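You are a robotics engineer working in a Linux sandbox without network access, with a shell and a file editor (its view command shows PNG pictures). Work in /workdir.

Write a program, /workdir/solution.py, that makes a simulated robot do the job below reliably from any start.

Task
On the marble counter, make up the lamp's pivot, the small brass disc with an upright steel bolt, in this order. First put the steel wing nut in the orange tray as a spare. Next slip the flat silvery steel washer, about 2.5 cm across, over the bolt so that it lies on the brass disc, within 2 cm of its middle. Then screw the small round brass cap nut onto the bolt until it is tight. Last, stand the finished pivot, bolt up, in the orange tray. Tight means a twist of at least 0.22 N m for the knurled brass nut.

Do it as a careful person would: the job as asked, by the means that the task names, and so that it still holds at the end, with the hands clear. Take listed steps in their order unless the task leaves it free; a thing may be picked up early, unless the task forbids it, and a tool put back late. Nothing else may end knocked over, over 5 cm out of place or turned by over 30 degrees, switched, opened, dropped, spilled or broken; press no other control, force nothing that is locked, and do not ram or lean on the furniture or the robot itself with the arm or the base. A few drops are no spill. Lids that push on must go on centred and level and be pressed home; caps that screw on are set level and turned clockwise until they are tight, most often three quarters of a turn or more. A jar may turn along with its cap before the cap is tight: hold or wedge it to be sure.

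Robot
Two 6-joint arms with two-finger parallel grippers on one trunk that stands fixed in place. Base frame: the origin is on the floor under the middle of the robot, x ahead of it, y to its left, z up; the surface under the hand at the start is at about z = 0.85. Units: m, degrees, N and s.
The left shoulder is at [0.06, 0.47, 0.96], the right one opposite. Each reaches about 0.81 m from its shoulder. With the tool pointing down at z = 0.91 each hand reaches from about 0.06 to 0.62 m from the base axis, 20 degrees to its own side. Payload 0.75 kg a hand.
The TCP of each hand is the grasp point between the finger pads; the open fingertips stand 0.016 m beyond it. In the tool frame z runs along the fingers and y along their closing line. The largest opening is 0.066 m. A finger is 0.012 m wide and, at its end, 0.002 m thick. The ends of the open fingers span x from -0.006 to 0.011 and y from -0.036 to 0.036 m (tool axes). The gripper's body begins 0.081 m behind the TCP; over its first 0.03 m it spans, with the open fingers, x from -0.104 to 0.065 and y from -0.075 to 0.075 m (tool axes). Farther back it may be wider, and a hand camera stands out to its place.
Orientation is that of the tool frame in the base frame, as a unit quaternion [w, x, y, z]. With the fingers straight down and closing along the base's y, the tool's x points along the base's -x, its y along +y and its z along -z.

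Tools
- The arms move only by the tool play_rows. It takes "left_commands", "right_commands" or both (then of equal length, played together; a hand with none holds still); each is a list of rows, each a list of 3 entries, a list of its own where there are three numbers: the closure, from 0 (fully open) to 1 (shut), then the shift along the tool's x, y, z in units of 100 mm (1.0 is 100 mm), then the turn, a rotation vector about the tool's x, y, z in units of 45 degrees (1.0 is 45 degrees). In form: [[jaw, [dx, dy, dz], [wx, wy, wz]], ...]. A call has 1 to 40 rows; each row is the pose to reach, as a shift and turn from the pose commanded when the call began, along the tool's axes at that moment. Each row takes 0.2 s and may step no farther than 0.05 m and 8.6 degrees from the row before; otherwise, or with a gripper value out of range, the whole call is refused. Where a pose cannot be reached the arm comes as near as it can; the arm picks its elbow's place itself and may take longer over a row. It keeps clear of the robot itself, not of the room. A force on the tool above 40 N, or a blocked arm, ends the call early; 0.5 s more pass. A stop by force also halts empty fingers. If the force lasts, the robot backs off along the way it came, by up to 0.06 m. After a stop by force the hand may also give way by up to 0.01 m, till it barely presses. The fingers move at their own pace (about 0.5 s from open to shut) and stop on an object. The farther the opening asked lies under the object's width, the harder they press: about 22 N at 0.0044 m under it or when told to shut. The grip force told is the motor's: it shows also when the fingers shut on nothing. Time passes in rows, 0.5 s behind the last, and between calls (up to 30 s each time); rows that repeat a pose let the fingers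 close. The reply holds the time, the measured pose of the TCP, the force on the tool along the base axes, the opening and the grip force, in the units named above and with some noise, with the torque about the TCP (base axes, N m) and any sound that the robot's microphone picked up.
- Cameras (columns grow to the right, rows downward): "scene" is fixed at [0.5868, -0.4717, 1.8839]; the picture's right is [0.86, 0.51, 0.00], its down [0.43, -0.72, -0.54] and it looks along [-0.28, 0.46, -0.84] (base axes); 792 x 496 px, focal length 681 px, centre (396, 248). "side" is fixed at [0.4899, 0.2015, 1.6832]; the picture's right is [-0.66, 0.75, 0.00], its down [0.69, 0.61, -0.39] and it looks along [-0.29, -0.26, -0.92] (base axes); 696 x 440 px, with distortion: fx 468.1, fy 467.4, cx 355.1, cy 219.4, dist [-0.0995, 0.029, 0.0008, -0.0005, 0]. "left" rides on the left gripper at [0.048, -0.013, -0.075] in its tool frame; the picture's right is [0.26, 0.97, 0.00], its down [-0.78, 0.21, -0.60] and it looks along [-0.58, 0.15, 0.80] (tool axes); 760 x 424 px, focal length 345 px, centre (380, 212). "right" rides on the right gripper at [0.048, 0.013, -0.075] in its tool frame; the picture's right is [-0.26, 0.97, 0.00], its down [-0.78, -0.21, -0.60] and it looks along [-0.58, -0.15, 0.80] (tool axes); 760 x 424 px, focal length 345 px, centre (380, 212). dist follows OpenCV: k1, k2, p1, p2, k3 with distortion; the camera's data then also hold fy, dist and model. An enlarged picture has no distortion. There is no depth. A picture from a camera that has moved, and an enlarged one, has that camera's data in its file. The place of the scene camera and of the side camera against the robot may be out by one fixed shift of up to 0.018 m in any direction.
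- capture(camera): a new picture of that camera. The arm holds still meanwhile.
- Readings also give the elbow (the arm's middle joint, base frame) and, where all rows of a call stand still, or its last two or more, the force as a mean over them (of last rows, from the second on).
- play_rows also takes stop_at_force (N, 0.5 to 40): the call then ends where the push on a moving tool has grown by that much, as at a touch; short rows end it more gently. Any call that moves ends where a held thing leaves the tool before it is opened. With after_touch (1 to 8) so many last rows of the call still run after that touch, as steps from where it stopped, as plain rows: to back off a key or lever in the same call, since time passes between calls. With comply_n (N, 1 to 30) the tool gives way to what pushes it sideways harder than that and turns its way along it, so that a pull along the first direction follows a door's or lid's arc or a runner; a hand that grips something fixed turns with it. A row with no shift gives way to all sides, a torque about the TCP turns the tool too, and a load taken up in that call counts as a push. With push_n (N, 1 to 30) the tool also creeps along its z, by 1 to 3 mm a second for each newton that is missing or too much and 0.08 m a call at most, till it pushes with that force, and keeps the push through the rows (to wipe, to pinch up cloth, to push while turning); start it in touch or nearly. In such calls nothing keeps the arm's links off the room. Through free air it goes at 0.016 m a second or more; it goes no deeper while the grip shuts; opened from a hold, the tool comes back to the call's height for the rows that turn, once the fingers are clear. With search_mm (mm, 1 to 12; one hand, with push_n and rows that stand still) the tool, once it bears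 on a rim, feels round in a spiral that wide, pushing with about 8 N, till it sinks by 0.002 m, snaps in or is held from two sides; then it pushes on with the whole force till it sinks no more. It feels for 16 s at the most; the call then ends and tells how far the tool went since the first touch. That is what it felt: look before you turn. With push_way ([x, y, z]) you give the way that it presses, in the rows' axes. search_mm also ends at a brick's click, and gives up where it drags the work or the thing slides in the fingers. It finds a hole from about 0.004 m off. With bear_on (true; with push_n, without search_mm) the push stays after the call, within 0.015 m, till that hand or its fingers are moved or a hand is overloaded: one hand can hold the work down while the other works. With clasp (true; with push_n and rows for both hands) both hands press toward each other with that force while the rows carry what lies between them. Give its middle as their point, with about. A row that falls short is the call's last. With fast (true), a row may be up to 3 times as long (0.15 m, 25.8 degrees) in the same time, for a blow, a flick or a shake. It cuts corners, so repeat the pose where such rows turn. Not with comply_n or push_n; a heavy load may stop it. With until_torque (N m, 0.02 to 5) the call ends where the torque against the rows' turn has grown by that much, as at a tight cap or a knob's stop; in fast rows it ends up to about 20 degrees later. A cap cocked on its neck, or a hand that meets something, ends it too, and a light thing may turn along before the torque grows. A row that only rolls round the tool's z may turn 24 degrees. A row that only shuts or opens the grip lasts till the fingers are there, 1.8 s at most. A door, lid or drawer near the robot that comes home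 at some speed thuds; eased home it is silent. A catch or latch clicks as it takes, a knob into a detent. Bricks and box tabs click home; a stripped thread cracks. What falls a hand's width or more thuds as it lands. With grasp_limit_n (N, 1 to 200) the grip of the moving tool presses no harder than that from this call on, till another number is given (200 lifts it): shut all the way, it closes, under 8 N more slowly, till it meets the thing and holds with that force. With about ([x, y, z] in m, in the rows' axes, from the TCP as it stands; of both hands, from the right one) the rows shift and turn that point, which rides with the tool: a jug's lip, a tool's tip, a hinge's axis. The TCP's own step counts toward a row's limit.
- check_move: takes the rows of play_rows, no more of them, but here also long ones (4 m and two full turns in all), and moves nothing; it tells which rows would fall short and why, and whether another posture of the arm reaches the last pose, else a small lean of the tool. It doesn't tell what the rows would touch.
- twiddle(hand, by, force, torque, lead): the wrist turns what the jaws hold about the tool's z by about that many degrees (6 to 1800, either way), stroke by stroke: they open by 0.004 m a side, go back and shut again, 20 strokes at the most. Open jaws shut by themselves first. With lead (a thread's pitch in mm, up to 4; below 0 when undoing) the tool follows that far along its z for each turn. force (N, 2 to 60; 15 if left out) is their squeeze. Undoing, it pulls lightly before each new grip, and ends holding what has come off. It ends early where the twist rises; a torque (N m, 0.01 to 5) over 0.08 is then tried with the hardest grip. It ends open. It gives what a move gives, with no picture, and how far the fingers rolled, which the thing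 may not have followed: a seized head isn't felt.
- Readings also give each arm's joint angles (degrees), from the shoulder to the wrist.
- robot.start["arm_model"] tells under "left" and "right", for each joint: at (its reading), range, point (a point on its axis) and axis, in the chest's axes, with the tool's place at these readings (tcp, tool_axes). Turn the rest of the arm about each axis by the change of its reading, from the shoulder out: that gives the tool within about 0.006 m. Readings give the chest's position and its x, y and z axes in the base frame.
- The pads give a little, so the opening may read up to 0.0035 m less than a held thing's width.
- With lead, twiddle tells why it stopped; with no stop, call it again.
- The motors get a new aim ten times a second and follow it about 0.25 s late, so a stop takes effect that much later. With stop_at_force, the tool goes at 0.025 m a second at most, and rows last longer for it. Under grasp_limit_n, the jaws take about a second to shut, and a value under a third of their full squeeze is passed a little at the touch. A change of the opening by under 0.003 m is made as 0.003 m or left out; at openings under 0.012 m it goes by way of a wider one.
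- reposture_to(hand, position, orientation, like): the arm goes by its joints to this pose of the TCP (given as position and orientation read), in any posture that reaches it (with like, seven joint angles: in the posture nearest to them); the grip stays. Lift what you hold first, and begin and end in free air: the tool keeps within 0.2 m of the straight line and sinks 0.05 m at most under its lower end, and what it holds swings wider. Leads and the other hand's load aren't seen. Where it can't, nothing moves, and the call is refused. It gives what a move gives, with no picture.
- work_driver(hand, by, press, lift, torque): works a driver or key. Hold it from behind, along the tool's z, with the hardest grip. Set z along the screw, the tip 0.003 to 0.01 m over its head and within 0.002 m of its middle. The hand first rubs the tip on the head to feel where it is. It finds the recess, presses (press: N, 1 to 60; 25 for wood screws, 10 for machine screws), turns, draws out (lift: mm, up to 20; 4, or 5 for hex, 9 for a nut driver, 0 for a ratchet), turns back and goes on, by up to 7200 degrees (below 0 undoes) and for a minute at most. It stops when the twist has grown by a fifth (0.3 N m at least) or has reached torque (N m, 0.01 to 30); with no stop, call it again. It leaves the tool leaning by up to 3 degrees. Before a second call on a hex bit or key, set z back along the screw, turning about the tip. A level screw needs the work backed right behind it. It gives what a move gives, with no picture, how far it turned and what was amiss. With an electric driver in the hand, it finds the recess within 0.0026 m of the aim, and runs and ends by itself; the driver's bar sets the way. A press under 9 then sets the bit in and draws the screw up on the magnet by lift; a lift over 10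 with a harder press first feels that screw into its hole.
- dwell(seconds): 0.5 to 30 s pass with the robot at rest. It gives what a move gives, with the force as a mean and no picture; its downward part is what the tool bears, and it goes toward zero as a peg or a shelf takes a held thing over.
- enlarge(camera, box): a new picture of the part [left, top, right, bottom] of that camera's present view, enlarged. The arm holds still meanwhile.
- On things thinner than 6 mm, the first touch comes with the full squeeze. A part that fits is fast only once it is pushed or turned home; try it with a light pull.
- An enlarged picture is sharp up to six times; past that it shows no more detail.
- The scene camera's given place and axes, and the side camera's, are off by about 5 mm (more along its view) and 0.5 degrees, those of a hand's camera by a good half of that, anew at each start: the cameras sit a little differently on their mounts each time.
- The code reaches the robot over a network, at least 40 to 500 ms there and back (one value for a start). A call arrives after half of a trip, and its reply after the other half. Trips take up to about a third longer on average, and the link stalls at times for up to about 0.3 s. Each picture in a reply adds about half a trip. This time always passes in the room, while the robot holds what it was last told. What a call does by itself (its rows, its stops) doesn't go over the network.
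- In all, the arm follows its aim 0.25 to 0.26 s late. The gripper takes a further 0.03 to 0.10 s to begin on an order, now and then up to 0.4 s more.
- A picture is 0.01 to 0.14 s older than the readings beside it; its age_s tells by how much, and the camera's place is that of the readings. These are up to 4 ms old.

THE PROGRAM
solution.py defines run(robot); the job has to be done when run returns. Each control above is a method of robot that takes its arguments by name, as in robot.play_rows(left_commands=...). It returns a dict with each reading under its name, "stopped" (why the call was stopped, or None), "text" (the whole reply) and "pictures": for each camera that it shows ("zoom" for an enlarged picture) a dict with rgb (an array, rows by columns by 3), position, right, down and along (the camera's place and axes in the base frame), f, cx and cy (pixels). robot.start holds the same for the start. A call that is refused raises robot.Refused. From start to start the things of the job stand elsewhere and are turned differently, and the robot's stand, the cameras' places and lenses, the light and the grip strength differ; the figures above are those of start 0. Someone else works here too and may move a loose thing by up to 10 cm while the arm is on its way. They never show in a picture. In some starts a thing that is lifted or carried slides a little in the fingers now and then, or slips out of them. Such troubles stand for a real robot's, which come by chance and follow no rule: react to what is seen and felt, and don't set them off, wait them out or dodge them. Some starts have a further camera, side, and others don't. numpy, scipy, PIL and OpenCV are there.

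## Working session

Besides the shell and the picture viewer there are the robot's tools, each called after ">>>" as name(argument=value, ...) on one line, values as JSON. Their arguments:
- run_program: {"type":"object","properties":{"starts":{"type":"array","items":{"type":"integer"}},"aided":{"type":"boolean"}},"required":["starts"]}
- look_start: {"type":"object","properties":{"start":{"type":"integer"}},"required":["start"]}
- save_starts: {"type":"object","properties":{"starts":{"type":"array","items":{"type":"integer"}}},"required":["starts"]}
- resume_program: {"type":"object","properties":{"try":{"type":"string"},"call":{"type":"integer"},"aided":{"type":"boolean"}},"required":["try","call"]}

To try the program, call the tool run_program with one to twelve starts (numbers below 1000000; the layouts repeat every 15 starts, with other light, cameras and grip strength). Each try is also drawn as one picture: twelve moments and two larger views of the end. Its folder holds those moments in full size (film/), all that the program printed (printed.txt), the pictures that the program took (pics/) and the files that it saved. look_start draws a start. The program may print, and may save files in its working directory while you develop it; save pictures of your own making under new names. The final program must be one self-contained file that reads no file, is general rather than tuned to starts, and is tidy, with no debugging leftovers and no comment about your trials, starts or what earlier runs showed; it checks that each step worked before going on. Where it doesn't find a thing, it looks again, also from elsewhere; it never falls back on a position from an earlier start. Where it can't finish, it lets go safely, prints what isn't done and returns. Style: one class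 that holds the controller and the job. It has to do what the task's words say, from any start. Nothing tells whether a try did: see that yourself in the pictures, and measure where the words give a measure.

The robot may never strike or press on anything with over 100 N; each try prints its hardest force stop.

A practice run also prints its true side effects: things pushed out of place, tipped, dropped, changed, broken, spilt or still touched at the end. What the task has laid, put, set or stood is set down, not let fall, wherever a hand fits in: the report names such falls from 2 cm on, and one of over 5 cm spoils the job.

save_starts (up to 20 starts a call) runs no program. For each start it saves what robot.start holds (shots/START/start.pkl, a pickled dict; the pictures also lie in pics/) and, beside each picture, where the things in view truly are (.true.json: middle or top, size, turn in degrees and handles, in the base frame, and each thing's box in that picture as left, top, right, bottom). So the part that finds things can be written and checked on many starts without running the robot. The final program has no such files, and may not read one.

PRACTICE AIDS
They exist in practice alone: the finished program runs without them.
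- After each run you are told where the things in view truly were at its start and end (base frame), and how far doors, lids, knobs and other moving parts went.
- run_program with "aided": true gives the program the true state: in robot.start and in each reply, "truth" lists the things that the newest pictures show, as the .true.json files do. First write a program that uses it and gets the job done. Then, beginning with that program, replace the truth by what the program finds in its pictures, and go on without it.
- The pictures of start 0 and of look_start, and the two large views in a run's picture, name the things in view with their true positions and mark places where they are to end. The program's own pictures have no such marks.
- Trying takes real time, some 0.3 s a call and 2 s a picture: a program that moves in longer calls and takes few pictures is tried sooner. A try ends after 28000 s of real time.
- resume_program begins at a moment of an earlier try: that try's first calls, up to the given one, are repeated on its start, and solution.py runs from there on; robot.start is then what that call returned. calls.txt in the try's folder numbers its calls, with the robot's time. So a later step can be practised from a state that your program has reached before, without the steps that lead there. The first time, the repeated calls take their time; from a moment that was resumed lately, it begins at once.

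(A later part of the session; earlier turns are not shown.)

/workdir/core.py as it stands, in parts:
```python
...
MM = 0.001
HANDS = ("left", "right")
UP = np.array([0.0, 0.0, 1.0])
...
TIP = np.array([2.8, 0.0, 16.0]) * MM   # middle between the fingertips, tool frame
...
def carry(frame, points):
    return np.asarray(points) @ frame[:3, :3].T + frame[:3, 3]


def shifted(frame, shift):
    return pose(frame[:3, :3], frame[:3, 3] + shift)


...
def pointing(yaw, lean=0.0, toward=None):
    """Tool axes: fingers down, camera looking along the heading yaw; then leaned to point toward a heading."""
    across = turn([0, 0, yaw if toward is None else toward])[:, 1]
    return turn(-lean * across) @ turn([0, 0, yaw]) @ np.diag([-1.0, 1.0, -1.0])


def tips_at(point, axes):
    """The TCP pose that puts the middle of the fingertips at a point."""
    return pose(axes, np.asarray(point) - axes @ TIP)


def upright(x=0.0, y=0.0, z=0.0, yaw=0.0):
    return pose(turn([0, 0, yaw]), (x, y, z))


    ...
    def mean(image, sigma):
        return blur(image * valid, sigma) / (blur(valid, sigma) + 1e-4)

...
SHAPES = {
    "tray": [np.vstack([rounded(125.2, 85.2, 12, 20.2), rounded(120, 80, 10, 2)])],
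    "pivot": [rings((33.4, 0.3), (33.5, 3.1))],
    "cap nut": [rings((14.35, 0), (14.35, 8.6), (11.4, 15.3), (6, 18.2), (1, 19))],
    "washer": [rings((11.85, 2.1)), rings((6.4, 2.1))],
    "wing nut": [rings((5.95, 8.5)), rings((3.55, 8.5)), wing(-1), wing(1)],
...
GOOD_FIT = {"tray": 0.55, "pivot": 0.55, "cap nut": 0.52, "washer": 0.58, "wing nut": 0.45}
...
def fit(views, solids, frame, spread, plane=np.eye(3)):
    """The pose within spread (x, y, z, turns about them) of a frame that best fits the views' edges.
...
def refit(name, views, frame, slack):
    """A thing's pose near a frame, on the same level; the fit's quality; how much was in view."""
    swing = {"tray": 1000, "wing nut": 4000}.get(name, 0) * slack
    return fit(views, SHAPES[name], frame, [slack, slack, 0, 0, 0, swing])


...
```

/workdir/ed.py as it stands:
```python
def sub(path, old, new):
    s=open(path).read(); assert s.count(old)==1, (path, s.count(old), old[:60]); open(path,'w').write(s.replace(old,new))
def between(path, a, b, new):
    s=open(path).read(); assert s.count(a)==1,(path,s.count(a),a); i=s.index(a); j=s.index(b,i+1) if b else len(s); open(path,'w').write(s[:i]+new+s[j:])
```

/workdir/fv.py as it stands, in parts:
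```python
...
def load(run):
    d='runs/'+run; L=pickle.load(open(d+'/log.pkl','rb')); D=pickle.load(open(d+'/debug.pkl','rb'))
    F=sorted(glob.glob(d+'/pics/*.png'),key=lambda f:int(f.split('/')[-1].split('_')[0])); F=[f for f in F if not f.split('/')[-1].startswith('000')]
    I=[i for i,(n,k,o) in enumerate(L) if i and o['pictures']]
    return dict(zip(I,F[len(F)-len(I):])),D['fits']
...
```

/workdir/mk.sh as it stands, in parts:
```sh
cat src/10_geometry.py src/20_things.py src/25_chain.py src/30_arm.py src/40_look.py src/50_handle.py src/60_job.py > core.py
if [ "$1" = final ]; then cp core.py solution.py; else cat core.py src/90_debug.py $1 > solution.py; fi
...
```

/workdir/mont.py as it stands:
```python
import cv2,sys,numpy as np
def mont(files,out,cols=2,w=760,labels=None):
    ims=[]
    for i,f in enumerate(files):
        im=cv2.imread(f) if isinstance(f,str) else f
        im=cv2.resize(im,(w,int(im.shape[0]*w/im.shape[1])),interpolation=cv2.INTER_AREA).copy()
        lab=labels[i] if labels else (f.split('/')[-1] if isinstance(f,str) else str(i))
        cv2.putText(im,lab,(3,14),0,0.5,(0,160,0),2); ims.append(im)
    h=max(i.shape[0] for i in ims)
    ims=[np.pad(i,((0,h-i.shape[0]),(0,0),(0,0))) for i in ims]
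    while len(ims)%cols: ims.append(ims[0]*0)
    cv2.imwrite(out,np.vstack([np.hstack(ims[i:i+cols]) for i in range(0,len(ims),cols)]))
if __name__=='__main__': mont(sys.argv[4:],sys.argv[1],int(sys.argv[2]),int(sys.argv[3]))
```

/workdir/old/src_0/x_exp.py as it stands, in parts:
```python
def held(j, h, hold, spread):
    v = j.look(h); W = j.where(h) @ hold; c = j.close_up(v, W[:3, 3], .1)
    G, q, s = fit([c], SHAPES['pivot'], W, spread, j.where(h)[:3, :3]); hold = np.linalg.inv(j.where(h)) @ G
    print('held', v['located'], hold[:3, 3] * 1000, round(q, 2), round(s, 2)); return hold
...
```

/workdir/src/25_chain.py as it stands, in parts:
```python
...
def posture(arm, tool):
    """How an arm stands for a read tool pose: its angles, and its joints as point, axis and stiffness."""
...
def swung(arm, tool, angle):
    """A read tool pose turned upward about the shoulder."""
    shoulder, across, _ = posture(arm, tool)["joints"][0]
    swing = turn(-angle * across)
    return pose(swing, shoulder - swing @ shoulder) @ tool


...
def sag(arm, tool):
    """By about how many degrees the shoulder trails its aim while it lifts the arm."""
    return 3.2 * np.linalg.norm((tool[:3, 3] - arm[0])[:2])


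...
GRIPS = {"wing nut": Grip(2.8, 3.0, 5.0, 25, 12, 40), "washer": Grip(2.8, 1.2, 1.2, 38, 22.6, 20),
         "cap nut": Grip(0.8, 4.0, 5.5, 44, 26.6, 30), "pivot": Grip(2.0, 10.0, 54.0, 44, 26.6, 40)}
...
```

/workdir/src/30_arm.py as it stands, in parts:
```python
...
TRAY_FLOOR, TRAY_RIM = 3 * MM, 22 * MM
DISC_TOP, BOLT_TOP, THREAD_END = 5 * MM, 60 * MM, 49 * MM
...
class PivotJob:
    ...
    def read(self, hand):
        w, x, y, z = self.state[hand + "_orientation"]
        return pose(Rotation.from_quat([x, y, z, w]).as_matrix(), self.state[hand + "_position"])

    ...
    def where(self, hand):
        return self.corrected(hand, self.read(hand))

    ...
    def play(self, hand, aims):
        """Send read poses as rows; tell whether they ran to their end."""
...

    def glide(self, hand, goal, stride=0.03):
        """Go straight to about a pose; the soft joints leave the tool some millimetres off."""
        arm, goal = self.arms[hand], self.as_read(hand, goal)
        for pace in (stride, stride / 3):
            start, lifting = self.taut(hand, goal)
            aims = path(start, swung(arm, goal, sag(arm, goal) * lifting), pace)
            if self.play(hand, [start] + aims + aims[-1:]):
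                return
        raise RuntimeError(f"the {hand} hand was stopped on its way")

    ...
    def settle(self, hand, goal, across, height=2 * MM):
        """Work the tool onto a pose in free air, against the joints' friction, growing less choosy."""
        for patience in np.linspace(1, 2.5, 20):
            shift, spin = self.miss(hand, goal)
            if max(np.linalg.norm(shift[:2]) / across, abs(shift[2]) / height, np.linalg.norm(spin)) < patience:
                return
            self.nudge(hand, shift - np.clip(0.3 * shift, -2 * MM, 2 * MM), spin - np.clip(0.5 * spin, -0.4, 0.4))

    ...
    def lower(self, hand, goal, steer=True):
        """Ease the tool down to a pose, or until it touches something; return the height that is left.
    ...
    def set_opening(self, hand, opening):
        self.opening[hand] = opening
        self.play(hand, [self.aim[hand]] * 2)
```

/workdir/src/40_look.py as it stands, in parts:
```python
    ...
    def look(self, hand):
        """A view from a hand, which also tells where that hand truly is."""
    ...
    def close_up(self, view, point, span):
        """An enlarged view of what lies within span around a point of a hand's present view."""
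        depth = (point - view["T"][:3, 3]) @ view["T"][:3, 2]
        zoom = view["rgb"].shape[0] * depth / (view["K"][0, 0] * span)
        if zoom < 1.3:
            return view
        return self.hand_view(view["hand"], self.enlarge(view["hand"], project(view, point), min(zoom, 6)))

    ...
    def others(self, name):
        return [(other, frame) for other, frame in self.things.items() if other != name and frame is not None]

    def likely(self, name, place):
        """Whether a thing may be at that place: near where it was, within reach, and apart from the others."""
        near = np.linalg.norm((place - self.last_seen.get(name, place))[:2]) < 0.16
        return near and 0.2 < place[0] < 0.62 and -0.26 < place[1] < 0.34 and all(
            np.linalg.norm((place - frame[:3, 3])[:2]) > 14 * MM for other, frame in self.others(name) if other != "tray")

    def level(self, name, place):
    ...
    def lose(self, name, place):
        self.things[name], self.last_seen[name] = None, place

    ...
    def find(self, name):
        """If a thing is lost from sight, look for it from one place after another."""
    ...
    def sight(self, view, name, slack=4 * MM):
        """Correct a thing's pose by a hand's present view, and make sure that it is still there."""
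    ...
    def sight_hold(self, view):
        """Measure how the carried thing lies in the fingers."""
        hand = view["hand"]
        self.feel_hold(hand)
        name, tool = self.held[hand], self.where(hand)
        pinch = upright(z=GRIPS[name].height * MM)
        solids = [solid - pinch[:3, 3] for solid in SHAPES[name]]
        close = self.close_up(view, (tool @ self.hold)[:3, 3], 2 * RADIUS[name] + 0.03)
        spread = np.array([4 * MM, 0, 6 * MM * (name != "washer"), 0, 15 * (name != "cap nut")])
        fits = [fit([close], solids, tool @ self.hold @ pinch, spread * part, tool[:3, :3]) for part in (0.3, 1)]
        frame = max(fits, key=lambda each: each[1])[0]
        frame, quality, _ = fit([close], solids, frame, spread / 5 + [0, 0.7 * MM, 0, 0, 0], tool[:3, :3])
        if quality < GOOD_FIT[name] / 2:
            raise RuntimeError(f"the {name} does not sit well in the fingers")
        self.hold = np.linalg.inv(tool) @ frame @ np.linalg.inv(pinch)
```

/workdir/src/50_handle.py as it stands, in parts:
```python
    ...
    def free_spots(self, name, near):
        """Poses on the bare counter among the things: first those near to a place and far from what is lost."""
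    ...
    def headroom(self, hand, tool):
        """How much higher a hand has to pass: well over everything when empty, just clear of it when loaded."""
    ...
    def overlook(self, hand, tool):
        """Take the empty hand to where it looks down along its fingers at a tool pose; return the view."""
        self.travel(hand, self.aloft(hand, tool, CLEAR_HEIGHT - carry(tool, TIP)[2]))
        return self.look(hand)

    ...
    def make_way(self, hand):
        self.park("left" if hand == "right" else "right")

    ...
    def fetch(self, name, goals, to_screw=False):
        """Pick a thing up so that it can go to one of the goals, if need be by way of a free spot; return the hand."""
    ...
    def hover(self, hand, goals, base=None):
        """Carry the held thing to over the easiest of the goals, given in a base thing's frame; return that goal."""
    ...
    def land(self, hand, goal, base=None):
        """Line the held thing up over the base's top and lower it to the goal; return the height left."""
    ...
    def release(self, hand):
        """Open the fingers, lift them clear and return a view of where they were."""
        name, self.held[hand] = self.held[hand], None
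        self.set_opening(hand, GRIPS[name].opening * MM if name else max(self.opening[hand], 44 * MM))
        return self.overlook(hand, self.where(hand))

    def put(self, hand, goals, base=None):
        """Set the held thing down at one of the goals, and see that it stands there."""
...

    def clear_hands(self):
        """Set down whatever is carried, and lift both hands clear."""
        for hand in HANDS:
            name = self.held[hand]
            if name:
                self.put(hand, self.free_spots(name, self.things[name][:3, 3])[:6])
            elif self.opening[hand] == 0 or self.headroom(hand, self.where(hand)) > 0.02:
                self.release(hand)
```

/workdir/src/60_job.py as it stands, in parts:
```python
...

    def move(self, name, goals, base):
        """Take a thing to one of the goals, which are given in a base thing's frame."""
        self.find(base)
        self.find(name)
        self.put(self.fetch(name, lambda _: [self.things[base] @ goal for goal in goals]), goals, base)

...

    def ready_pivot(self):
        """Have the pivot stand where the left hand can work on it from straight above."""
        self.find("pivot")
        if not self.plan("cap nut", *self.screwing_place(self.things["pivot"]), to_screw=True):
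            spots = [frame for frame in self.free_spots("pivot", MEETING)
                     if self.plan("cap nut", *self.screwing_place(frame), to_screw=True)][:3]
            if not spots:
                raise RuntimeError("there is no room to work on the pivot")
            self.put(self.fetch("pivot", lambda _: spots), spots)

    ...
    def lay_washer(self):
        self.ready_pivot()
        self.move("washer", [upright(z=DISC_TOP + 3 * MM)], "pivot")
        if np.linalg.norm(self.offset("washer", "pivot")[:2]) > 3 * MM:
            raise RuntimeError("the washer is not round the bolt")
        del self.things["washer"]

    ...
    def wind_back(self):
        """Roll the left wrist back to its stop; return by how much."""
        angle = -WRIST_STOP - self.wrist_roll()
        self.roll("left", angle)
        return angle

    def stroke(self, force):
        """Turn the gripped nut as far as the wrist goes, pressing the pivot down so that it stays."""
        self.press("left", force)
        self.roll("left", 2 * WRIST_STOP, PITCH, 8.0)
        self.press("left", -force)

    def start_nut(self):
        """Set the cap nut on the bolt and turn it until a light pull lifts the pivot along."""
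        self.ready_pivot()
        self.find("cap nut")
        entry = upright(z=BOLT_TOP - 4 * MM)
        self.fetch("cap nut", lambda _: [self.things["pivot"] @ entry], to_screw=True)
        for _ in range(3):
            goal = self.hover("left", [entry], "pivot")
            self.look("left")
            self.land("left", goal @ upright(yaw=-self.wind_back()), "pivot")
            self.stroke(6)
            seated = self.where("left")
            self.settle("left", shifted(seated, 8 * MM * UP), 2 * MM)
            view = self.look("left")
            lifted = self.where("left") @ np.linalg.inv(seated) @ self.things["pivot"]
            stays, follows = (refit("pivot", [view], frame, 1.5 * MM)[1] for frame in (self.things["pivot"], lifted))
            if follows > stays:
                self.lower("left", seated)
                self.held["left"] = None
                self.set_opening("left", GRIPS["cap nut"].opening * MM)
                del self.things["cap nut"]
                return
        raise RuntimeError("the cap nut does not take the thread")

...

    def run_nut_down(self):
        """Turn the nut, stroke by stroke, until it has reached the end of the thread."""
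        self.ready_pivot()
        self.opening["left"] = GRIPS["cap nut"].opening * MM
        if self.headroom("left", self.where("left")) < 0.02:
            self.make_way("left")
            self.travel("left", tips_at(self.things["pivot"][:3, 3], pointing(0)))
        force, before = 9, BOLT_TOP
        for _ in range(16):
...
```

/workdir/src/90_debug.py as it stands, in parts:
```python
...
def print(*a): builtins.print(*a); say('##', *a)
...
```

```bash
cd /workdir && cut -c1-170 runs/018_start12/out.txt | grep -v "press x\|set_opening\|!!" | head -150; for r in runs/018_*; do grep -h "Twist" $r/printed.txt; done
```

```text
-1 > survey  t0
30 survey x31 tray(409.6 -101.6) pivot(356.9 128.7) cap nut(325.4 201.5) washer(280.9 96.1) wing nut(332.0 48.6)
30 ## Done: find the things.
30 > stow_wing_nut  t58
30  > find tray t58
30  > find wing nut t58
30  > pick right wing nut 20 t59
32   travel x2 L tips(250.1 378.5 160.8) z(-0.6 -0.4) r-26 lag(-0 1 1) F(9 -5 5) w66.0 
34   travel x2 R tips(348.6 21.1 122.9) z(-10.8 16.5) r68 lag(1 1 -5) F(-19 -25 -8) w25.3 
37   sight x1 wing nut q0.61/1.00 at(332.4 48.3) moved(0.3 -0.3) win@(335 47 10) t0 y123
40   settle x3 miss(-1.1 0.1 1.9) R tips(339.0 40.1 37.0) z(-10.8 16.6) r70 lag(-3 -0 -5) F(1 0 4) w25.3
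43   sight x1 wing nut q0.61/1.00 at(332.2 48.3) moved(-0.1 0.0) win@(335 47 10) t0 y123
45   settle x2 miss(-0.0 1.4 1.9) R tips(333.0 45.7 14.0) z(-11.4 16.5) r71 lag(-2 0 -5) F(-7 -10 2) w25.3
48   sight x1 wing nut q0.56/1.00 at(332.3 48.3) moved(0.1 -0.0) win@(335 47 10) t0 y123
56   settle x8 miss(1.4 1.6 2.5) R tips(329.3 49.1 7.4) z(-11.4 16.1) r71 lag(3 2 20) F(6 10 -5) w25.3
59   lower x3 miss(-1.0 -0.5 0.4) R tips(331.7 51.2 3.5) z(-11.2 16.5) r71 lag(0 0 -4) F(-14 -24 0) w25.3 
60  > put right tray t132
65   travel x5 R tips(442.5 -95.0 39.9) z(12.8 15.2) r2 lag(2 -1 14) F(15 17 -2) w11.7 win@(444 -101 38) t3 y47
68   sight_hold x1 q0.53/0.86 hold(6.8 -0.1 20.1) up(-21.6 -0.0) win@(444 -101 38) t3 y47
68   sight x0 tray q0.93/0.23 at(411.3 -101.2) moved(1.7 0.4) tra@(412 -104 11) t0 y-177
69   settle x1 miss(-0.7 -0.2 1.0) R tips(445.4 -97.6 35.3) z(14.4 15.3) r2 lag(1 -1 14) F(15 16 -2) w11.7
72   sight_hold x1 q0.54/0.85 hold(6.5 -0.1 20.9) up(-21.8 -0.0) win@(446 -102 40) t2 y47
72   sight x0 tray q0.74/0.28 at(410.6 -102.3) moved(-0.7 -1.1) tra@(412 -104 11) t0 y-177
80   settle x8 miss(0.1 0.2 -1.6) R tips(443.4 -98.7 33.5) z(14.2 16.6) r5 lag(2 2 11) F(2 1 -5) w11.7
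92   lower x12 miss(-0.9 -0.2 -0.1) R tips(444.4 -98.3 9.0) z(14.0 16.7) r5 lag(-0 -2 -9) F(2 3 7) w11.7 win@(446 -102 14) t1 y49
95   travel x2 R tips(420.0 -126.1 102.7) z(14.1 17.0) r7 lag(0 -1 11) F(14 15 1) w24.8 
98   sight x1 tray q0.91/0.42 at(410.4 -103.3) moved(-0.3 -1.0) tra@(412 -104 11) t0 y-177
99   sight x1 wing nut q0.70/1.00 at(444.1 -99.5) moved(0.7 0.1) win@(446 -102 14) t0 y49
99 ## Done: put the wing nut in the tray.
99 > lay_washer  t226
99  > find pivot t226
99  > find pivot t226
99  > find washer t226
99  > pick left washer 0 t227
103   travel x4 R tips(251.8 -379.4 158.4) z(-0.1 0.8) r-28 lag(-2 -0 2) F(11 8 4) w24.8 
105   travel x2 L tips(280.7 99.4 112.1) z(0.0 0.1) r-2 lag(0 -3 -2) F(-6 14 -3) w37.9 
108   sight x1 washer q0.91/1.00 at(281.0 96.1) moved(0.1 -0.1) was@(284 95 1) t0 y66
110   settle x2 miss(-0.4 1.3 -0.8) L tips(281.4 94.8 35.8) z(0.4 0.1) r-1 lag(-1 2 -5) F(2 -3 4) w37.9
113   sight x1 washer q0.91/1.00 at(281.0 96.1) moved(0.0 0.0) was@(284 95 1) t0 y66
115   settle x2 miss(-0.4 0.7 -1.2) L tips(281.3 95.4 13.2) z(0.1 -0.4) r-1 lag(-2 3 -6) F(1 -3 6) w37.9
118   sight x1 washer q0.92/1.00 at(281.1 96.1) moved(0.1 0.0) was@(284 95 1) t0 y66
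119   settle x1 miss(0.4 -0.2 -1.9) L tips(280.6 96.3 7.9) z(-0.1 -0.0) r-1 lag(-1 2 -6) F(-1 -1 5) w37.9
125   lower x6 miss(-0.4 0.3 -2.5) L tips(281.4 95.8 0.0) z(0.1 -0.2) r-1 lag(-1 0 -8) F(1 -1 18) w37.9 
126  > put left pivot t273
129   travel x3 L tips(354.9 129.6 78.1) z(-0.0 0.1) r-6 lag(2 -1 -2) F(-13 13 -3) w22.6 was@(357 129 79) t1 y81
132   sight_hold x1 q0.84/0.87 hold(2.9 0.2 16.0) up(1.8 0.0) was@(358 129 80) t1 y81
133   sight x1 pivot q0.78/0.95 at(356.9 128.4) moved(0.0 -0.3) piv@(360 127 30) t0 y122
135   settle x2 miss(-0.4 0.3 -0.2) L tips(357.2 127.9 69.2) z(-1.0 1.3) r-6 lag(1 -1 -2) F(-12 14 -3) w22.6
138   sight_hold x1 q0.85/0.87 hold(2.9 0.0 16.0) up(-0.8 -0.0) was@(360 126 71) t2 y82
139   sight x1 pivot q0.78/0.97 at(356.9 128.5) moved(0.0 0.1) piv@(360 127 30) t0 y122
147   settle x8 miss(0.6 -0.3 -0.6) L tips(356.4 128.7 64.6) z(0.6 -0.7) r-6 lag(2 -1 10) F(3 -3 -3) w22.6
169   lower x22 miss(0.6 -0.5 0.1) L tips(356.4 128.9 7.9) z(0.3 -0.7) r-5 lag(-0 1 -6) F(0 -2 4) w22.6 was@(359 127 10) t0 y81
172   travel x2 L tips(355.5 130.0 98.6) z(0.2 -0.5) r-6 lag(1 1 13) F(2 -3 -6) w37.6 
175   sight x1 pivot q0.88/1.00 at(356.5 128.2) moved(-0.4 -0.3) piv@(360 127 30) t0 y122
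176   sight x1 washer q0.57/0.99 at(355.5 128.8) moved(-0.8 -0.2) was@(359 127 6) t0 y81
176 ## Done: slip the washer over the bolt.
176 > start_nut  t378
176  > find pivot t378
176  > find cap nut t378
176  > pick left cap nut 0 t378
177   travel x1 L tips(324.9 201.6 101.3) z(0.1 -0.2) r-2 lag(-1 1 7) F(11 -12 2) w43.7 
180   sight x1 cap nut q0.63/1.00 at(325.9 201.5) moved(0.5 0.1) cap@(330 200 9) t0 y-90
182   settle x2 miss(-0.3 0.1 -2.4) L tips(324.7 202.8 38.9) z(0.1 -0.2) r-2 lag(-1 1 -6) F(3 -2 7) w43.7
185   sight x1 cap nut q0.64/1.00 at(326.0 201.6) moved(0.1 0.1) cap@(330 200 9) t0 y-90
186   settle x1 miss(-0.4 0.9 -2.8) L tips(325.0 202.1 16.3) z(0.1 -0.3) r-1 lag(-2 2 -6) F(3 -2 6) w43.7
189   sight x1 cap nut q0.67/1.00 at(326.3 201.4) moved(0.3 -0.2) cap@(330 200 9) t0 y-90
195   settle x6 miss(0.7 -0.1 0.6) L tips(324.2 202.9 6.9) z(-0.1 0.2) r-2 lag(2 -1 0) F(-0 1 1) w43.7
199   lower x4 miss(-1.4 0.2 0.1) L tips(326.2 202.5 1.4) z(0.4 -0.4) r-2 lag(-2 2 -6) F(2 -1 7) w43.7 
203  travel x3 L tips(354.8 131.6 81.1) z(0.1 -0.4) r-6 lag(0 -2 -2) F(-11 14 -5) w26.1 cap@(360 130 85) t1 y-90
209  sight_hold x1 q0.60/0.60 hold(1.0 0.7 24.9) up(0.0 0.0) cap@(362 125 83) t4 y65
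210  sight x1 pivot q0.74/0.95 at(356.0 128.5) moved(-0.4 0.3) piv@(360 127 30) t0 y122
213  settle x3 miss(0.0 1.1 -0.9) L tips(357.2 126.0 78.7) z(0.4 -0.0) r-160 lag(0 2 -5) F(2 -4 5) w26.1
216  sight_hold x1 q0.59/0.60 hold(1.1 0.7 24.5) up(0.0 0.0) cap@(360 125 81) t3 y65
217  sight x1 pivot q0.73/0.93 at(356.0 128.7) moved(0.0 0.2) piv@(360 127 30) t0 y122
225  settle x8 miss(0.1 0.9 0.1) L tips(357.1 126.4 72.3) z(-0.0 0.2) r-159 lag(1 -0 -2) F(-5 5 0) w26.1
230  lower x5 miss(-0.2 -0.1 -0.6) L tips(357.3 127.4 65.0) z(0.1 -0.1) r-159 lag(-1 0 -6) F(4 -5 10) w26.1 cap@(360 126 68) t0 y65
234  stroke x4 cap@(360 127 66) t0 y105 piv@(360 127 30) t0 y114
236  settle x2 miss(-0.7 -0.3 0.8) L tips(357.9 128.9 70.2) z(-0.1 0.2) r161 lag(1 -1 15) F(8 -9 -4) w26.1
242  lower x4 miss(-0.1 -0.5 -0.4) L tips(357.3 129.0 63.4) z(0.3 -0.2) r161 lag(-1 -1 10) F(12 -14 -1) w26.1 cap@(360 128 67) t0 y105
243 ## Done: start the cap nut on the bolt.
243 > run_nut_down  t528
243  > find pivot t528
247  sight x1 pivot q0.65/0.98 at(356.9 129.5) moved(0.9 0.7) piv@(360 128 30) t0 y114 cap@(360 128 66) t0 y105
248  nut_height x1 q0.43/1.00 57.0
250  settle x2 miss(0.7 -0.6 -0.7) L tips(354.9 131.6 69.2) z(-0.0 -0.2) r-0 lag(1 -1 -1) F(-12 13 -4) w44.1
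253  sight x1 pivot q0.73/1.00 at(356.8 129.4) moved(-0.1 -0.1) piv@(360 128 30) t0 y114 cap@(360 128 66) t0 y105
257  settle x4 miss(-0.3 0.2 0.4) L tips(355.8 130.8 62.1) z(0.2 -0.1) r-0 lag(-1 0 -5) F(2 -4 6) w44.1
260  lower x3 miss(0.6 1.0 1.4) L tips(354.9 129.9 55.1) z(-0.2 -0.1) r-0 lag(-1 2 -5) F(-1 1 3) w44.1 
266  stroke x4 cap@(359 129 65) t0 y142 piv@(359 129 30) t0 y112
271  sight x1 pivot q0.61/0.95 at(355.6 130.2) moved(-1.2 0.8) piv@(359 129 30) t0 y112 cap@(359 129 65) t0 y142
272  nut_height x1 q0.48/1.00 55.1
278  stroke x4 cap@(359 130 64) t0 y-177 piv@(359 130 30) t0 y108
283  sight x1 pivot q0.56/0.97 at(355.5 131.5) moved(-0.1 1.3) piv@(359 130 30) t0 y108 cap@(359 130 64) t0 y-177
284  nut_height x1 q0.42/1.00 54.3
290  stroke x4 cap@(360 130 62) t0 y-136 piv@(360 130 30) t0 y104
295  sight x1 pivot q0.59/0.95 at(356.1 131.4) moved(0.6 -0.1) piv@(360 130 30) t0 y104 cap@(360 130 62) t0 y-136
296  nut_height x1 q0.42/1.00 52.9
298  settle x2 miss(0.5 -0.2 2.2) L tips(354.4 133.1 62.2) z(-0.4 0.4) r0 lag(1 -2 16) F(-0 1 -9) w43.9
301  sight x1 pivot q0.67/1.00 at(356.2 131.3) moved(0.1 -0.1) piv@(360 130 30) t0 y104 cap@(360 130 62) t0 y-136
305  settle x4 miss(0.3 -0.1 0.3) L tips(354.6 133.0 58.1) z(-0.0 -0.1) r0 lag(1 1 10) F(12 -15 1) w43.9
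309  lower x4 miss(-0.2 -0.5 0.5) L tips(355.1 133.4 51.9) z(0.4 -0.3) r0 lag(-1 1 -6) F(2 -1 5) w43.9 
315  stroke x4 cap@(359 131 61) t0 y-97 piv@(359 131 30) t0 y102
320  sight x1 pivot q0.59/0.95 at(355.7 131.9) moved(-0.5 0.6) piv@(359 131 30) t0 y102 cap@(359 131 61) t0 y-97
321  nut_height x1 q0.53/1.00 51.3
327  stroke x4 cap@(358 132 60) t0 y-53 piv@(358 132 30) t0 y100
332  sight x1 pivot q0.69/0.95 at(355.0 133.0) moved(-0.7 1.0) piv@(358 132 30) t0 y100 cap@(358 132 60) t0 y-53
333  nut_height x1 q0.45/1.00 49.9
339  stroke x4 cap@(358 133 59) t0 y-12 piv@(358 133 30) t0 y25
344  sight x1 pivot q0.70/0.95 at(354.8 134.4) moved(-0.2 1.4) piv@(358 133 30) t0 y25 cap@(358 133 59) t0 y-12
345  nut_height x1 q0.42/1.00 49.2
351  stroke x4 cap@(358 134 59) t0 y31 piv@(358 134 30) t0 y70
356  sight x1 pivot q0.63/0.95 at(354.7 135.7) moved(-0.0 1.3) piv@(358 134 30) t0 y70 cap@(358 134 59) t0 y31
357  nut_height x1 q0.37/1.00 49.3
357 > tighten  t826
357  > find pivot t826
357  > pick left pivot 0 t826
359   travel x2 L tips(353.8 136.3 100.4) z(0.0 0.1) r0 lag(0 0 11) F(10 -12 1) w44.2 
362   sight x1 pivot q0.77/1.00 at(355.0 135.2) moved(0.3 -0.5) piv@(358 134 30) t0 y70 cap@(358 134 59) t0 y31
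364   settle x2 miss(-0.5 -0.2 -1.5) L tips(355.0 136.0 80.5) z(0.5 -0.3) r-0 lag(-1 0 -6) F(3 -2 8) w44.2
367   sight x1 pivot q0.69/1.00 at(355.0 135.2) moved(-0.1 0.1) piv@(358 134 30) t0 y70 cap@(358 134 59) t0 y31
368   settle x1 miss(-0.5 0.1 -2.4) L tips(355.0 135.8 58.4) z(0.1 0.0) r0 lag(-1 0 -6) F(2 -2 7) w44.2
371   sight x1 pivot q0.65/0.98 at(355.0 135.2) moved(0.0 -0.1) piv@(358 134 30) t0 y70 cap@(358 134 59) t0 y31
374   settle x3 miss(-0.1 -0.2 1.3) L tips(354.5 136.0 48.7) z(-0.1 -0.0) r1 lag(-1 1 -5) F(3 -2 4) w44.2
376   lower x2 miss(-0.0 0.0 -0.3) L tips(354.5 135.8 44.3) z(0.0 -0.1) r1 lag(-1 1 -6) F(4 -2 6) w44.2 
381  travel x4 L tips(392.4 194.8 110.8) z(-17.5 -37.6) r5 lag(-0 1 -2) F(5 -3 3) w26.1 piv@(386 182 96) t43 y117
384  sight_hold x1 q0.84/0.80 hold(2.2 0.1 60.6) up(-3.2 0.0) piv@(386 183 96) t43 y117
387  settle x3 miss(0.2 0.0 0.1) L tips(389.6 196.1 110.0) z(-14.8 -38.7) r4 lag(0 2 10) F(16 -5 -3) w26.1
391  travel x4 R tips(346.6 100.2 112.3) z(19.3 40.7) r-2 lag(1 4 -4) F(-6 -12 1) w65.5 
394  settle x1 miss(0.8 2.2 -1.6) R tips(356.1 121.6 83.8) z(19.2 40.0) r-4 lag(0 4 -3) F(-8 -20 1) w65.5
398  settle x2 miss(2.1 -1.0 -0.8) R tips(367.9 151.0 55.8) z(19.1 40.9) r-3 lag(2 0 -5) F(-12 -24 0) w65.5
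402  settle x2 miss(0.8 0.3 -0.4) R tips(379.0 169.3 34.9) z(19.0 41.2) r-2 lag(2 0 -5) F(-13 -26 -0) w65.5
405  sight_hold x1 q0.77/0.70 hold(2.2 0.1 59.3) up(-1.8 0.0) piv@(390 186 102) t42 y119
410  settle x3 miss(0.3 -0.2 0.3) L tips(385.8 187.1 98.5) z(-15.7 -38.3) r4 lag(2 -1 -2) F(-9 2 -1) w26.1
413  sight_hold x1 q0.79/0.75 hold(1.9 0.1 59.6) up(0.1 -0.0) piv@(386 176 88) t42 y118
423  settle x8 miss(-0.1 0.2 0.9) L tips(384.8 180.8 91.6) z(-17.9 -37.5) r4 lag(-1 -1 1) F(7 -2 1) w26.1
427  settle x4 miss(0.4 0.1 1.0) L tips(381.5 175.3 84.9) z(-18.0 -37.6) r4 lag(-0 -2 -2) F(-6 3 1) w26.1
431  settle x4 miss(0.7 -0.2 1.2) L tips(385.2 183.6 76.5) z(-18.1 -37.6) r6 lag(-1 1 -4) F(5 -4 4) w26.1
451  settle x5 miss(0.4 0.3 -1.4) L tips(381.5 175.1 87.2) z(-17.9 -37.7) r4 lag(1 0 -4) F(-4 2 4) w25.2
454  settle x3 miss(0.6 0.1 0.5) L tips(385.9 184.5 96.3) z(-18.0 -37.6) r3 lag(4 0 15) F(-3 -1 -11) w25.2
455  settle x1 miss(-0.5 1.5 1.4) L tips(391.6 192.3 106.4) z(-17.8 -37.9) r3 lag(2 -0 14) F(-2 -1 -10) w25.2
456  settle x1 miss(-3.6 -6.0 -9.4) R tips(350.7 110.2 112.1) z(19.3 41.3) r-3 lag(-1 -1 19) F(12 21 -2) w66.0
461  travel x5 R tips(251.7 -377.5 158.9) z(-0.2 0.8) r-28 lag(-2 -2 1) F(11 8 3) w66.0 
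461  ## Twist on the nut (N m): [0.11 0.28 0.38 0.31 0.23 0.16 0.03 0.41 0.31 0.15 0.21 0.19 0.15 0.39]
461  > clear_hands  t1128
461   > put left t1128
464    travel x3 L tips(344.5 155.2 76.4) z(0.1 -0.4) r-4 lag(-0 0 -5) F(3 -2 5) w25.2 piv@(362 149 67) t2 y145
467    sight_hold x1 q0.79/0.73 hold(-6.7 1.3 60.3) up(3.6 -0.0) piv@(362 149 66) t2 y145
469    settle x2 miss(-1.1 -0.5 1.5) L tips(340.4 159.3 52.2) z(-2.1 2.7) r-5 lag(-1 0 -3) F(4 -4 5) w25.2
472    sight_hold x1 q0.74/0.73 hold(-6.8 1.3 60.8) up(4.0 -0.0) piv@(350 152 37) t5 y145
478    settle x6 miss(-0.4 0.1 -0.2) L tips(339.9 158.5 49.6) z(-2.9 2.8) r-4 lag(1 -1 -1) F(-11 12 -4) w25.2
Twist on the nut (N m): [0.11 0.21 0.23 0.26 0.38 0.37 0.29 0.17 0.13 0.06 0.34 0.29 0.17 0.11 0.16]
Twist on the nut (N m): [0.11 0.28 0.38 0.31 0.23 0.16 0.03 0.41 0.31 0.15 0.21 0.19 0.15 0.39]
Twist on the nut (N m): [0.11 0.27 0.32 0.4  0.45 0.47 0.39 0.33 0.24 0.18 0.2  0.37 0.48]
Twist on the nut (N m): [0.11 0.29 0.32 0.4  0.33 0.24 0.17 0.25 0.4  0.45 0.42 0.43 0.2 ]
Twist on the nut (N m): [0.11 0.28 0.41 0.42 0.37 0.3  0.24 0.15 0.35 0.47 0.35 0.32 0.23]
Twist on the nut (N m): [0.11 0.11 0.24 0.28 0.39 0.39 0.34 0.29 0.23 0.17 0.11 0.32 0.44]
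Twist on the nut (N m): [0.11 0.04 0.11 0.09 0.06 0.1  0.11 0.08 0.06 0.04 0.08 0.06 0.08 0.09 0.06 0.09 0.07 0.09 0.09 0.1  0.07]
Twist on the nut (N m): [0.11 0.2  0.25 0.32 0.31 0.26 0.23 0.13 0.07 0.3  0.2  0.17 0.12 0.13]
Twist on the nut (N m): [0.11 0.25 0.31 0.21 0.19 0.21 0.38 0.42 0.45 0.4  0.32 0.16 0.24]
Twist on the nut (N m): [0.11 0.22 0.4  0.33 0.29 0.19 0.11 0.17 0.37 0.4  0.3  0.22 0.16]
Twist on the nut (N m): [ 0.11 -0.02  0.02  0.03  0.02  0.07  0.04  0.05  0.05  0.07  0.05  0.07  0.06  0.02 -0.02]
Twist on the nut (N m): [0.11 0.14 0.04 0.28 0.33 0.38 0.31 0.23 0.18 0.11 0.2  0.35 0.31 0.23 0.21]
```

```bash
cd /workdir && cat > tw.py <<'E'
import pickle,numpy as np,sys,re
from scipy.spatial.transform import Rotation as R
for run in sys.argv[1:]:
    run=run.replace('runs/','')
    L=pickle.load(open(f'runs/{run}/log.pkl','rb')); lines=open(f'runs/{run}/out.txt').read().split('\n')
    def rel(i):
        T={t['name']:t for t in L[i][2].get('truth',[]) if 'centre' in t}; a,b=T.get('knurled brass nut'),T.get('brass pivot disc')
        return (a['yaw']-b['yaw'])%360 if a and b else np.nan
    a=[int(l.split()[0]) for l in lines if '> tighten' in l]; b=[int(l.split()[0]) for l in lines if 'Twist on' in l]; c=[int(l.split()[0]) for l in lines if '> stow_pivot' in l]
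    if not(a and b and c): continue
    print(run,'rel before',rel(a[0]),'after',rel(c[0]),'end',rel(len(L)-8))
    rows=[]
    for i in range(a[0],b[-1]):
        n,k,o=L[i]
        if 'right_width' in o and o['right_grip_force']>5 and o['right_width']>.05:
            w,x,y,z=o['left_orientation']; ax=-R.from_quat([x,y,z,w]).as_matrix()[:,2]
            rows.append((-o['left_joint angles'][6],np.dot(o['left_wrist_torque'],ax),-np.dot(o['right_wrist_torque'],ax),o['left_width']*1000,rel(i),o['left_grip_force'],o['right_grip_force'],o['right_width']*1000))
    rows=np.array(rows)[-15:]
    for nm,col,f in (('roll',0,'%5.0f'),('L',1,'%5.2f'),('R',2,'%5.2f'),('w',3,'%5.1f'),('rel',4,'%5.0f')): print('  %4s'%nm,' '.join(f%x for x in rows[:,col]))
    print('   grips',rows[:,5].mean().round(),rows[:,6].mean().round())
E
python3 tw.py runs/018_*
```

```text
018_start11 rel before 72.0 after 59.0 end 59.0
  roll     6    10    15    20    25    30    35    40    46    51    61    67    73    78    83
     L -0.03  0.24  0.25  0.29  0.41  0.43  0.33  0.17  0.17  0.05  0.37  0.30  0.24  0.11  0.19
     R -0.01  0.13  0.21  0.24  0.30  0.28  0.24  0.14  0.11  0.07  0.30  0.26  0.10  0.09  0.11
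     w  25.9  25.9  25.9  26.2  26.2  26.5  26.7  26.7  26.5  26.2  26.2  26.5  26.5  26.2  25.9
   rel    88    88    84    80    76    73    73    73    73    73    72    72    72    72    72
   grips 30.0 30.0
018_start12 rel before 321.0 after 307.0 end 306.0
  roll     6    10    14    20    25    30    36    46    52    57    62    67    72    76
     L  0.03  0.28  0.42  0.37  0.25  0.16  0.02  0.47  0.37  0.18  0.24  0.21  0.18  0.42
     R  0.09  0.28  0.33  0.26  0.21  0.18  0.05  0.36  0.25  0.13  0.17  0.18  0.12  0.35
     w  26.1  26.1  26.1  26.2  26.6  26.2  26.2  26.2  26.6  26.4  26.0  25.6  25.3  25.2
   rel   313   308   302   301   302   301   302   299   299   299   299   299   300   296
   grips 28.0 28.0
018_start14 rel before 356.0 after 339.0 end 339.0
  roll     9    12    17    22    26    32    37    42    47    53    58    62    66
     L  0.02  0.25  0.33  0.38  0.51  0.53  0.46  0.37  0.27  0.21  0.23  0.39  0.54
     R  0.03  0.26  0.33  0.43  0.42  0.43  0.35  0.31  0.22  0.17  0.19  0.36  0.42
     w  25.9  25.9  25.9  25.9  26.3  26.3  26.6  26.6  26.6  26.3  25.9  25.9  25.9
   rel   357   354   350   346   344   340   339   339   339   339   339   339   340
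   grips 33.0 33.0
018_start17 rel before 103.0 after 86.0 end 86.0
  roll    61    67     8    11    16    20    26    31    36    42    46    50    56    61    67
     L  0.52  0.23 -0.07  0.28  0.42  0.46  0.40  0.32  0.28  0.18  0.41  0.51  0.40  0.39  0.26
     R  0.35  0.17  0.07  0.26  0.37  0.39  0.33  0.27  0.22  0.13  0.30  0.43  0.30  0.26  0.18
     w  26.7  26.3  26.1  26.1  26.2  26.6  26.9  26.9  26.6  26.3  26.1  26.1  26.4  26.4  26.2
   rel    76    76    92    92    92    92    92    92    92    92    92    91    91    92    92
   grips 30.0 30.0
018_start21 rel before 196.0 after 183.0 end 183.0
  roll     5     9    14    19    24    29    34    39    44    49    54    59    63
     L -0.03  0.11  0.26  0.29  0.40  0.44  0.38  0.29  0.23  0.20  0.12  0.33  0.45
     R  0.02  0.11  0.23  0.27  0.38  0.35  0.34  0.31  0.25  0.13  0.11  0.28  0.43
     w  26.2  26.2  26.1  26.1  26.2  26.4  26.6  26.9  26.9  26.6  26.3  26.1  26.2
   rel   200   200   199   194   190   186   184   184   184   184   184   184   184
   grips 28.0 28.0
018_start25 rel before 75.0 after 120.0 end 121.0
  roll   148     8    12    16    21    26    31    36    42    47    58    64    68    74    79
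     L  0.07  0.01  0.25  0.29  0.36  0.36  0.29  0.29  0.16  0.11  0.36  0.30  0.25  0.19  0.17
     R  0.06 -0.10  0.15  0.20  0.27  0.27  0.24  0.18  0.10  0.04  0.25  0.12  0.11  0.07  0.11
     w  26.7  26.2  26.2  26.2  26.2  26.5  26.7  26.7  26.7  26.5  26.2  26.5  26.5  26.2  26.2
   rel   275   118   116   113   110   108   108   108   108   107   106   107   107   107   107
   grips 26.0 25.0
018_start4 rel before 248.0 after 232.0 end 231.0
  roll    62    66     9    12    16    22    27    33    38    43    47    51    57    62    68
     L  0.15  0.28 -0.03  0.28  0.44  0.39  0.34  0.28  0.13  0.21  0.45  0.47  0.37  0.23  0.18
     R  0.17  0.19 -0.12  0.15  0.35  0.27  0.23  0.11  0.09  0.13  0.28  0.33  0.23  0.20  0.14
     w  26.2  25.7  26.0  26.0  26.2  26.5  26.7  26.7  26.5  26.0  26.0  26.2  26.5  26.2  26.0
   rel   239   239   225   225   225   225   225   225   225   225   225   225   225   225   225
   grips 31.0 31.0
018_start9 rel before 343.0 after 78.0 end 77.0
  roll     3     8    13    24    29    34    39    44    49    55    59    64    69    75    80
     L -0.06  0.19  0.07  0.31  0.35  0.46  0.37  0.24  0.25  0.12  0.26  0.43  0.37  0.19  0.18
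     R -0.09  0.09  0.01  0.24  0.30  0.30  0.25  0.22  0.11  0.09  0.16  0.28  0.25  0.24  0.24
     w  26.6  26.3  26.3  26.3  26.6  26.6  26.9  26.9  26.9  26.6  26.3  26.3  26.3  26.6  26.3
   rel    98    97    97    93    91    89    89    89    89    89    89    89    89    89    88
   grips 22.0 22.0
```

```bash
cd /workdir && grep -h "nut_height" runs/018_start13/out.txt | head -5; grep -h "nut_height x" runs/01[678]*/out.txt | awk '{print $4}' | cut -c2-5 | sort | head -8 | tr '\n' ' '
cat > p1.py <<'E'
from ed import *
sub('src/30_arm.py','''    def glide(self''','''    def relax(self, hand):
        """Aim the shoulder at the middle of its friction, so that a small load moves it neither way."""
        arm, aim = self.arms[hand], self.aim[hand]
        now, aimed = (posture(arm, tool)["lift"] for tool in (self.read(hand), aim))
        self.play(hand, [swung(arm, aim, now + sag(arm, aim) / 3 - aimed)])

    def glide(self''')
sub('src/40_look.py','''            np.linalg.norm((place - frame[:3, 3])[:2]) > 14 * MM for other, frame in self.others(name) if other != "tray")''',
'''            np.linalg.norm((place - frame[:3, 3])[:2]) > 14 * MM for other, frame in self.others(name)
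            if "tray" not in (name, other) and not (self.last_seen and {name, other} == {"washer", "pivot"}))''')
sub('src/40_look.py','''        solids = [solid - pinch[:3, 3] for solid in SHAPES[name]]
''','''        top = SHAPES["bolt end"][0] if "cap nut" in self.things else SHAPES["cap nut"][0] + THREAD_END * UP
        solids = [solid - pinch[:3, 3] for solid in SHAPES[name] + [top] * (name == "pivot")]
''')
between('src/50_handle.py','    def clear_hands(self)',None,'''    def let_go(self, hand):
        """Set the held thing down by touch alone, right under the hand."""
        tips = carry(self.where(hand), TIP)
        self.lower(hand, shifted(self.where(hand), -tips[2] * UP))
        self.lose(self.held[hand], tips)
        self.release(hand)

    def clear_hands(self):
        """Set down whatever is carried, and lift both hands clear."""
        for hand in HANDS:
            name = self.held[hand]
            try:
                if name:
                    self.put(hand, self.free_spots(name, self.things[name][:3, 3])[:6])
                elif self.opening[hand] == 0 or self.headroom(hand, self.where(hand)) > 0.02:
                    self.release(hand)
            finally:
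                if self.held[hand]:
                    self.let_go(hand)
''')
J='src/60_job.py'
between(J,'    def move(self','    def ready_pivot','''    def placed(self, name, base):
        """Whether a thing lies round the pivot's bolt or stands on the tray's floor."""
        offset = np.abs(self.offset(name, base)[:2])
        if base == "pivot":
            return np.linalg.norm(offset) < 4 * MM
        return all(offset < TRAY_INSIDE - 30 * MM * (name == "pivot"))

    def move(self, name, goals, base):
        """Take a thing to one of the goals, which are given in a base thing's frame, or see that it is there."""
        self.find(base)
        self.find(name)
        if self.placed(name, base):
            place = self.things[name][:3, 3]
            hand = "left" if place[1] > 0 else "right"
            self.make_way(hand)
            view = self.overlook(hand, tips_at(place - [0.03, 0, 0], pointing(0)))
            self.sight(view, base)
            self.sight(view, name)
        else:
            self.put(self.fetch(name, lambda _: [self.things[base] @ goal for goal in goals]), goals, base)
        if not self.placed(name, base):
            raise RuntimeError(f"the {name} has missed its place")

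    def stow_wing_nut(self):
        """Put the wing nut at one end of the tray, which leaves the other for the pivot."""
        self.move("wing nut", [upright(end * MM, 0, TRAY_FLOOR, yaw)
                               for end in (-34, 34) for yaw in range(45, 136, 15)], "tray")

''')
sub(J,'''        if np.linalg.norm(self.offset("washer", "pivot")[:2]) > 3 * MM:
            raise RuntimeError("the washer is not round the bolt")
''','')
between(J,'    def start_nut(self','    def run_nut_down','''    def pivot_follows(self):
        """Lift the nut a little; tell whether the pivot comes along."""
        seated, pivot = self.where("left"), self.things["pivot"]
        self.settle("left", shifted(seated, 10 * MM * UP), 2 * MM)
        view = self.close_up(self.look("left"), pivot[:3, 3], 0.11)
        lifted = self.where("left") @ np.linalg.inv(seated) @ pivot
        stays, follows = (refit("pivot", [view], frame, 12 * MM)[1] for frame in (pivot, lifted))
        return follows > max(stays, GOOD_FIT["pivot"] - 0.15)

    def start_nut(self):
        """Set the cap nut on the bolt and turn it until it has taken the thread."""
        entry = upright(z=BOLT_TOP - 4 * MM)
        self.fetch("cap nut", lambda _: [self.things["pivot"] @ entry], to_screw=True)
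        for _ in range(3):
            goal = self.hover("left", [entry], "pivot")
            self.look("left")
            self.land("left", goal @ upright(yaw=-self.wind_back()), "pivot")
            self.stroke(6)
            seated = self.where("left")
            if self.pivot_follows():
                self.lower("left", seated)
                self.held["left"] = None
                self.set_opening("left", GRIPS["cap nut"].opening * MM)
                del self.things["cap nut"]
                return
        raise RuntimeError("the cap nut does not take the thread")

    def nut_height(self, view):
        """How high the cap nut's foot stands on the bolt; if it is not there, look for it."""
        frame = self.things["pivot"] @ upright(z=(BOLT_TOP + THREAD_END) / 2)
        frame, quality, _ = fit([self.close_up(view, frame[:3, 3], 0.06)], SHAPES["cap nut"], frame, [0, 0, 8 * MM])
        if quality < GOOD_FIT["cap nut"] / 2:
            self.lose("cap nut", self.last_seen.get("cap nut", frame[:3, 3]))
            self.find("cap nut")
            raise RuntimeError("the cap nut is not on the bolt")
        self.things.pop("cap nut", None)
        return frame[2, 3]

''')
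E
python3 p1.py; grep -n "last_seen" src/*.py
```

```text
248  nut_height RAISED q-0.05/1.00
259  nut_height RAISED q0.10/1.00
265  nut_height RAISED q0.11/1.00
271  nut_height RAISED q0.12/1.00
277  nut_height RAISED q0.10/1.00
0.30 0.30 0.31 0.32 0.32 0.32 0.32 0.33 src/30_arm.py:31:        self.last_seen = {}                 # where each lost thing was
src/40_look.py:91:        near = np.linalg.norm((place - self.last_seen.get(name, place))[:2]) < 0.16
src/40_look.py:94:            if "tray" not in (name, other) and not (self.last_seen and {name, other} == {"washer", "pivot"}))
src/40_look.py:108:        self.things[name], self.last_seen[name] = None, place
src/40_look.py:125:        stations = sorted(STATIONS, key=lambda station: abs(station[2] - self.last_seen.get(name, MEETING)[1]))
src/50_handle.py:45:                max(0.0, 0.15 - np.linalg.norm(place - last)) for other, last in self.last_seen.items()
src/60_job.py:102:            self.lose("cap nut", self.last_seen.get("cap nut", frame[:3, 3]))
```

```bash
cd /workdir && for k in "Done: slip" "Done: put the wing" "Done: stand"; do echo $k; for r in runs/01[678]*; do grep -B2 "$k" $r/out.txt | head -2 | awk '{for(i=1;i<=NF;i++) if($i ~ /^q/) printf "%s ", $i}'; echo -n "| "; done; echo; done; grep -B1 "Done: slip" runs/018_start12/out.txt runs/018_start9/out.txt runs/018_start4/out.txt | grep sight | cut -c1-60; cat fv.py
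```

```text
Done: slip
| | q0.86/0.93 q0.60/1.00 | | q0.84/0.90 q0.62/1.00 | q0.90/0.83 q0.59/0.97 | q0.90/0.85 q0.51/1.00 | q0.92/0.77 q0.56/0.93 | q0.87/1.00 q0.60/1.00 | q0.87/0.93 q0.57/1.00 | q0.90/0.78 q0.60/1.00 | q0.88/0.83 q0.62/1.00 | q0.91/0.90 q0.56/1.00 | q0.88/1.00 q0.57/0.99 | q0.90/1.00 q0.61/1.00 | q0.90/0.75 q0.60/0.90 | q0.86/0.77 q0.59/1.00 | q0.88/0.80 q0.60/0.95 | q0.91/0.73 q0.50/1.00 | q0.90/0.87 q0.57/1.00 | q0.88/0.87 q0.59/0.98 | q0.89/0.82 q0.55/0.93 | 
Done: put the wing
| | q0.90/0.55 q0.76/1.00 | | q0.93/0.52 q0.72/1.00 | q0.88/0.62 q0.74/1.00 | q0.90/0.47 q0.64/1.00 | q0.91/0.52 q0.73/1.00 | q0.90/0.55 q0.38/1.00 | q0.91/0.50 q0.74/1.00 | q0.87/0.52 q0.65/1.00 | q0.87/0.63 q0.74/1.00 | q0.90/0.40 q0.66/1.00 | q0.91/0.42 q0.70/1.00 | q0.86/0.73 q0.72/1.00 | q0.92/0.43 q0.72/1.00 | q0.90/0.58 q0.74/1.00 | q0.85/0.53 q0.66/1.00 | q0.90/0.45 q0.64/1.00 | q0.85/0.60 q0.75/1.00 | q0.90/0.63 q0.77/1.00 | q0.91/0.47 q0.74/1.00 | 
Done: stand
| | | | q0.82/0.53 q0.70/0.58 | | | | | | | | q0.92/0.58 q0.61/0.53 | q0.74/0.60 q0.87/0.57 | | q0.90/0.55 q0.64/0.60 | q0.68/0.40 q0.75/0.33 | q0.76/0.48 q0.75/0.47 | q0.72/0.33 q0.00/0.00 | q0.93/0.43 q0.62/0.60 | | q0.77/0.43 q0.67/0.50 | 
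runs/018_start12/out.txt-176   sight x1 washer q0.57/0.99 at
runs/018_start9/out.txt-169   sight x1 washer q0.55/0.93 at(
runs/018_start4/out.txt-176   sight x1 washer q0.57/1.00 at(
"""fv.py run:at[,at..] ...  overlays of logged fits"""
import pickle,glob,sys,functools
from core import *
from mont import mont
np.set_printoptions(precision=2,suppress=True,linewidth=200)
@functools.lru_cache(None)
def load(run):
    d='runs/'+run; L=pickle.load(open(d+'/log.pkl','rb')); D=pickle.load(open(d+'/debug.pkl','rb'))
    F=sorted(glob.glob(d+'/pics/*.png'),key=lambda f:int(f.split('/')[-1].split('_')[0])); F=[f for f in F if not f.split('/')[-1].startswith('000')]
    I=[i for i,(n,k,o) in enumerate(L) if i and o['pictures']]
    return dict(zip(I,F[len(F)-len(I):])),D['fits']
def views(run,f): return [dict(rgb=cv2.imread(load(run)[0][n])[:,:,::-1].copy(),K=K,T=T,n=n) for n,K,T in f['views']]
def name_of(f): return next(n for n,s in SHAPES.items() if len(s)==len(f['solids']) and len(s[0])==len(f['solids'][0]) and abs(np.ptp(s[0][:,0])-np.ptp(f['solids'][0][:,0]))<.006) if len(f['solids'])<3 else 'wing nut'
def overlay(v,solids,F,size=300):
    p,_=contour(v,solids,F,40); uv=project(v,carry(F,p)); c=(uv.max(0)+uv.min(0))/2; r=(uv.max(0)-uv.min(0)).max()*0.65; k=size/2/r
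    im=cv2.warpAffine(v['rgb'][:,:,::-1],np.array([[k,0,size/2-k*c[0]],[0,k,size/2-k*c[1]]]),(size,size),flags=cv2.INTER_CUBIC)
    for u in (uv-c)*k+size/2: cv2.circle(im,(int(round(u[0])),int(round(u[1]))),1,(255,0,0),-1)
    return im
if __name__=='__main__':
    ims=[];labs=[]
    for a in sys.argv[1:]:
        run,ats=a.split(':')
        for at in map(int,ats.split(',')):
            f=[f for f in load(run)[1] if f['at']==at][-1]
            ims.append(overlay(views(run,f)[0],f['solids'],f['result'][0])); labs.append('%s:%d q%.2f'%(run[4:],at,f['result'][1]))
    mont(ims,'v/a.jpg',min(5,len(ims)),300,labs)
```

```bash
cd /workdir && A=""; for r in runs/01[78]*; do n=$(grep -B1 "Done: slip" $r/out.txt | head -1 | awk '{print $1}'); [ -n "$n" ] && A="$A ${r#runs/}:$n"; done; B=$(grep -l "wing nut q0.38" runs/01[678]*/out.txt); n=$(grep "wing nut q0.38" $B | awk '{print $1}'); B=${B#runs/}; python3 fv.py $(echo $A | cut -d' ' -f1-4,12-16) ${B%/out.txt}:$n
```

```text
(no output)
```

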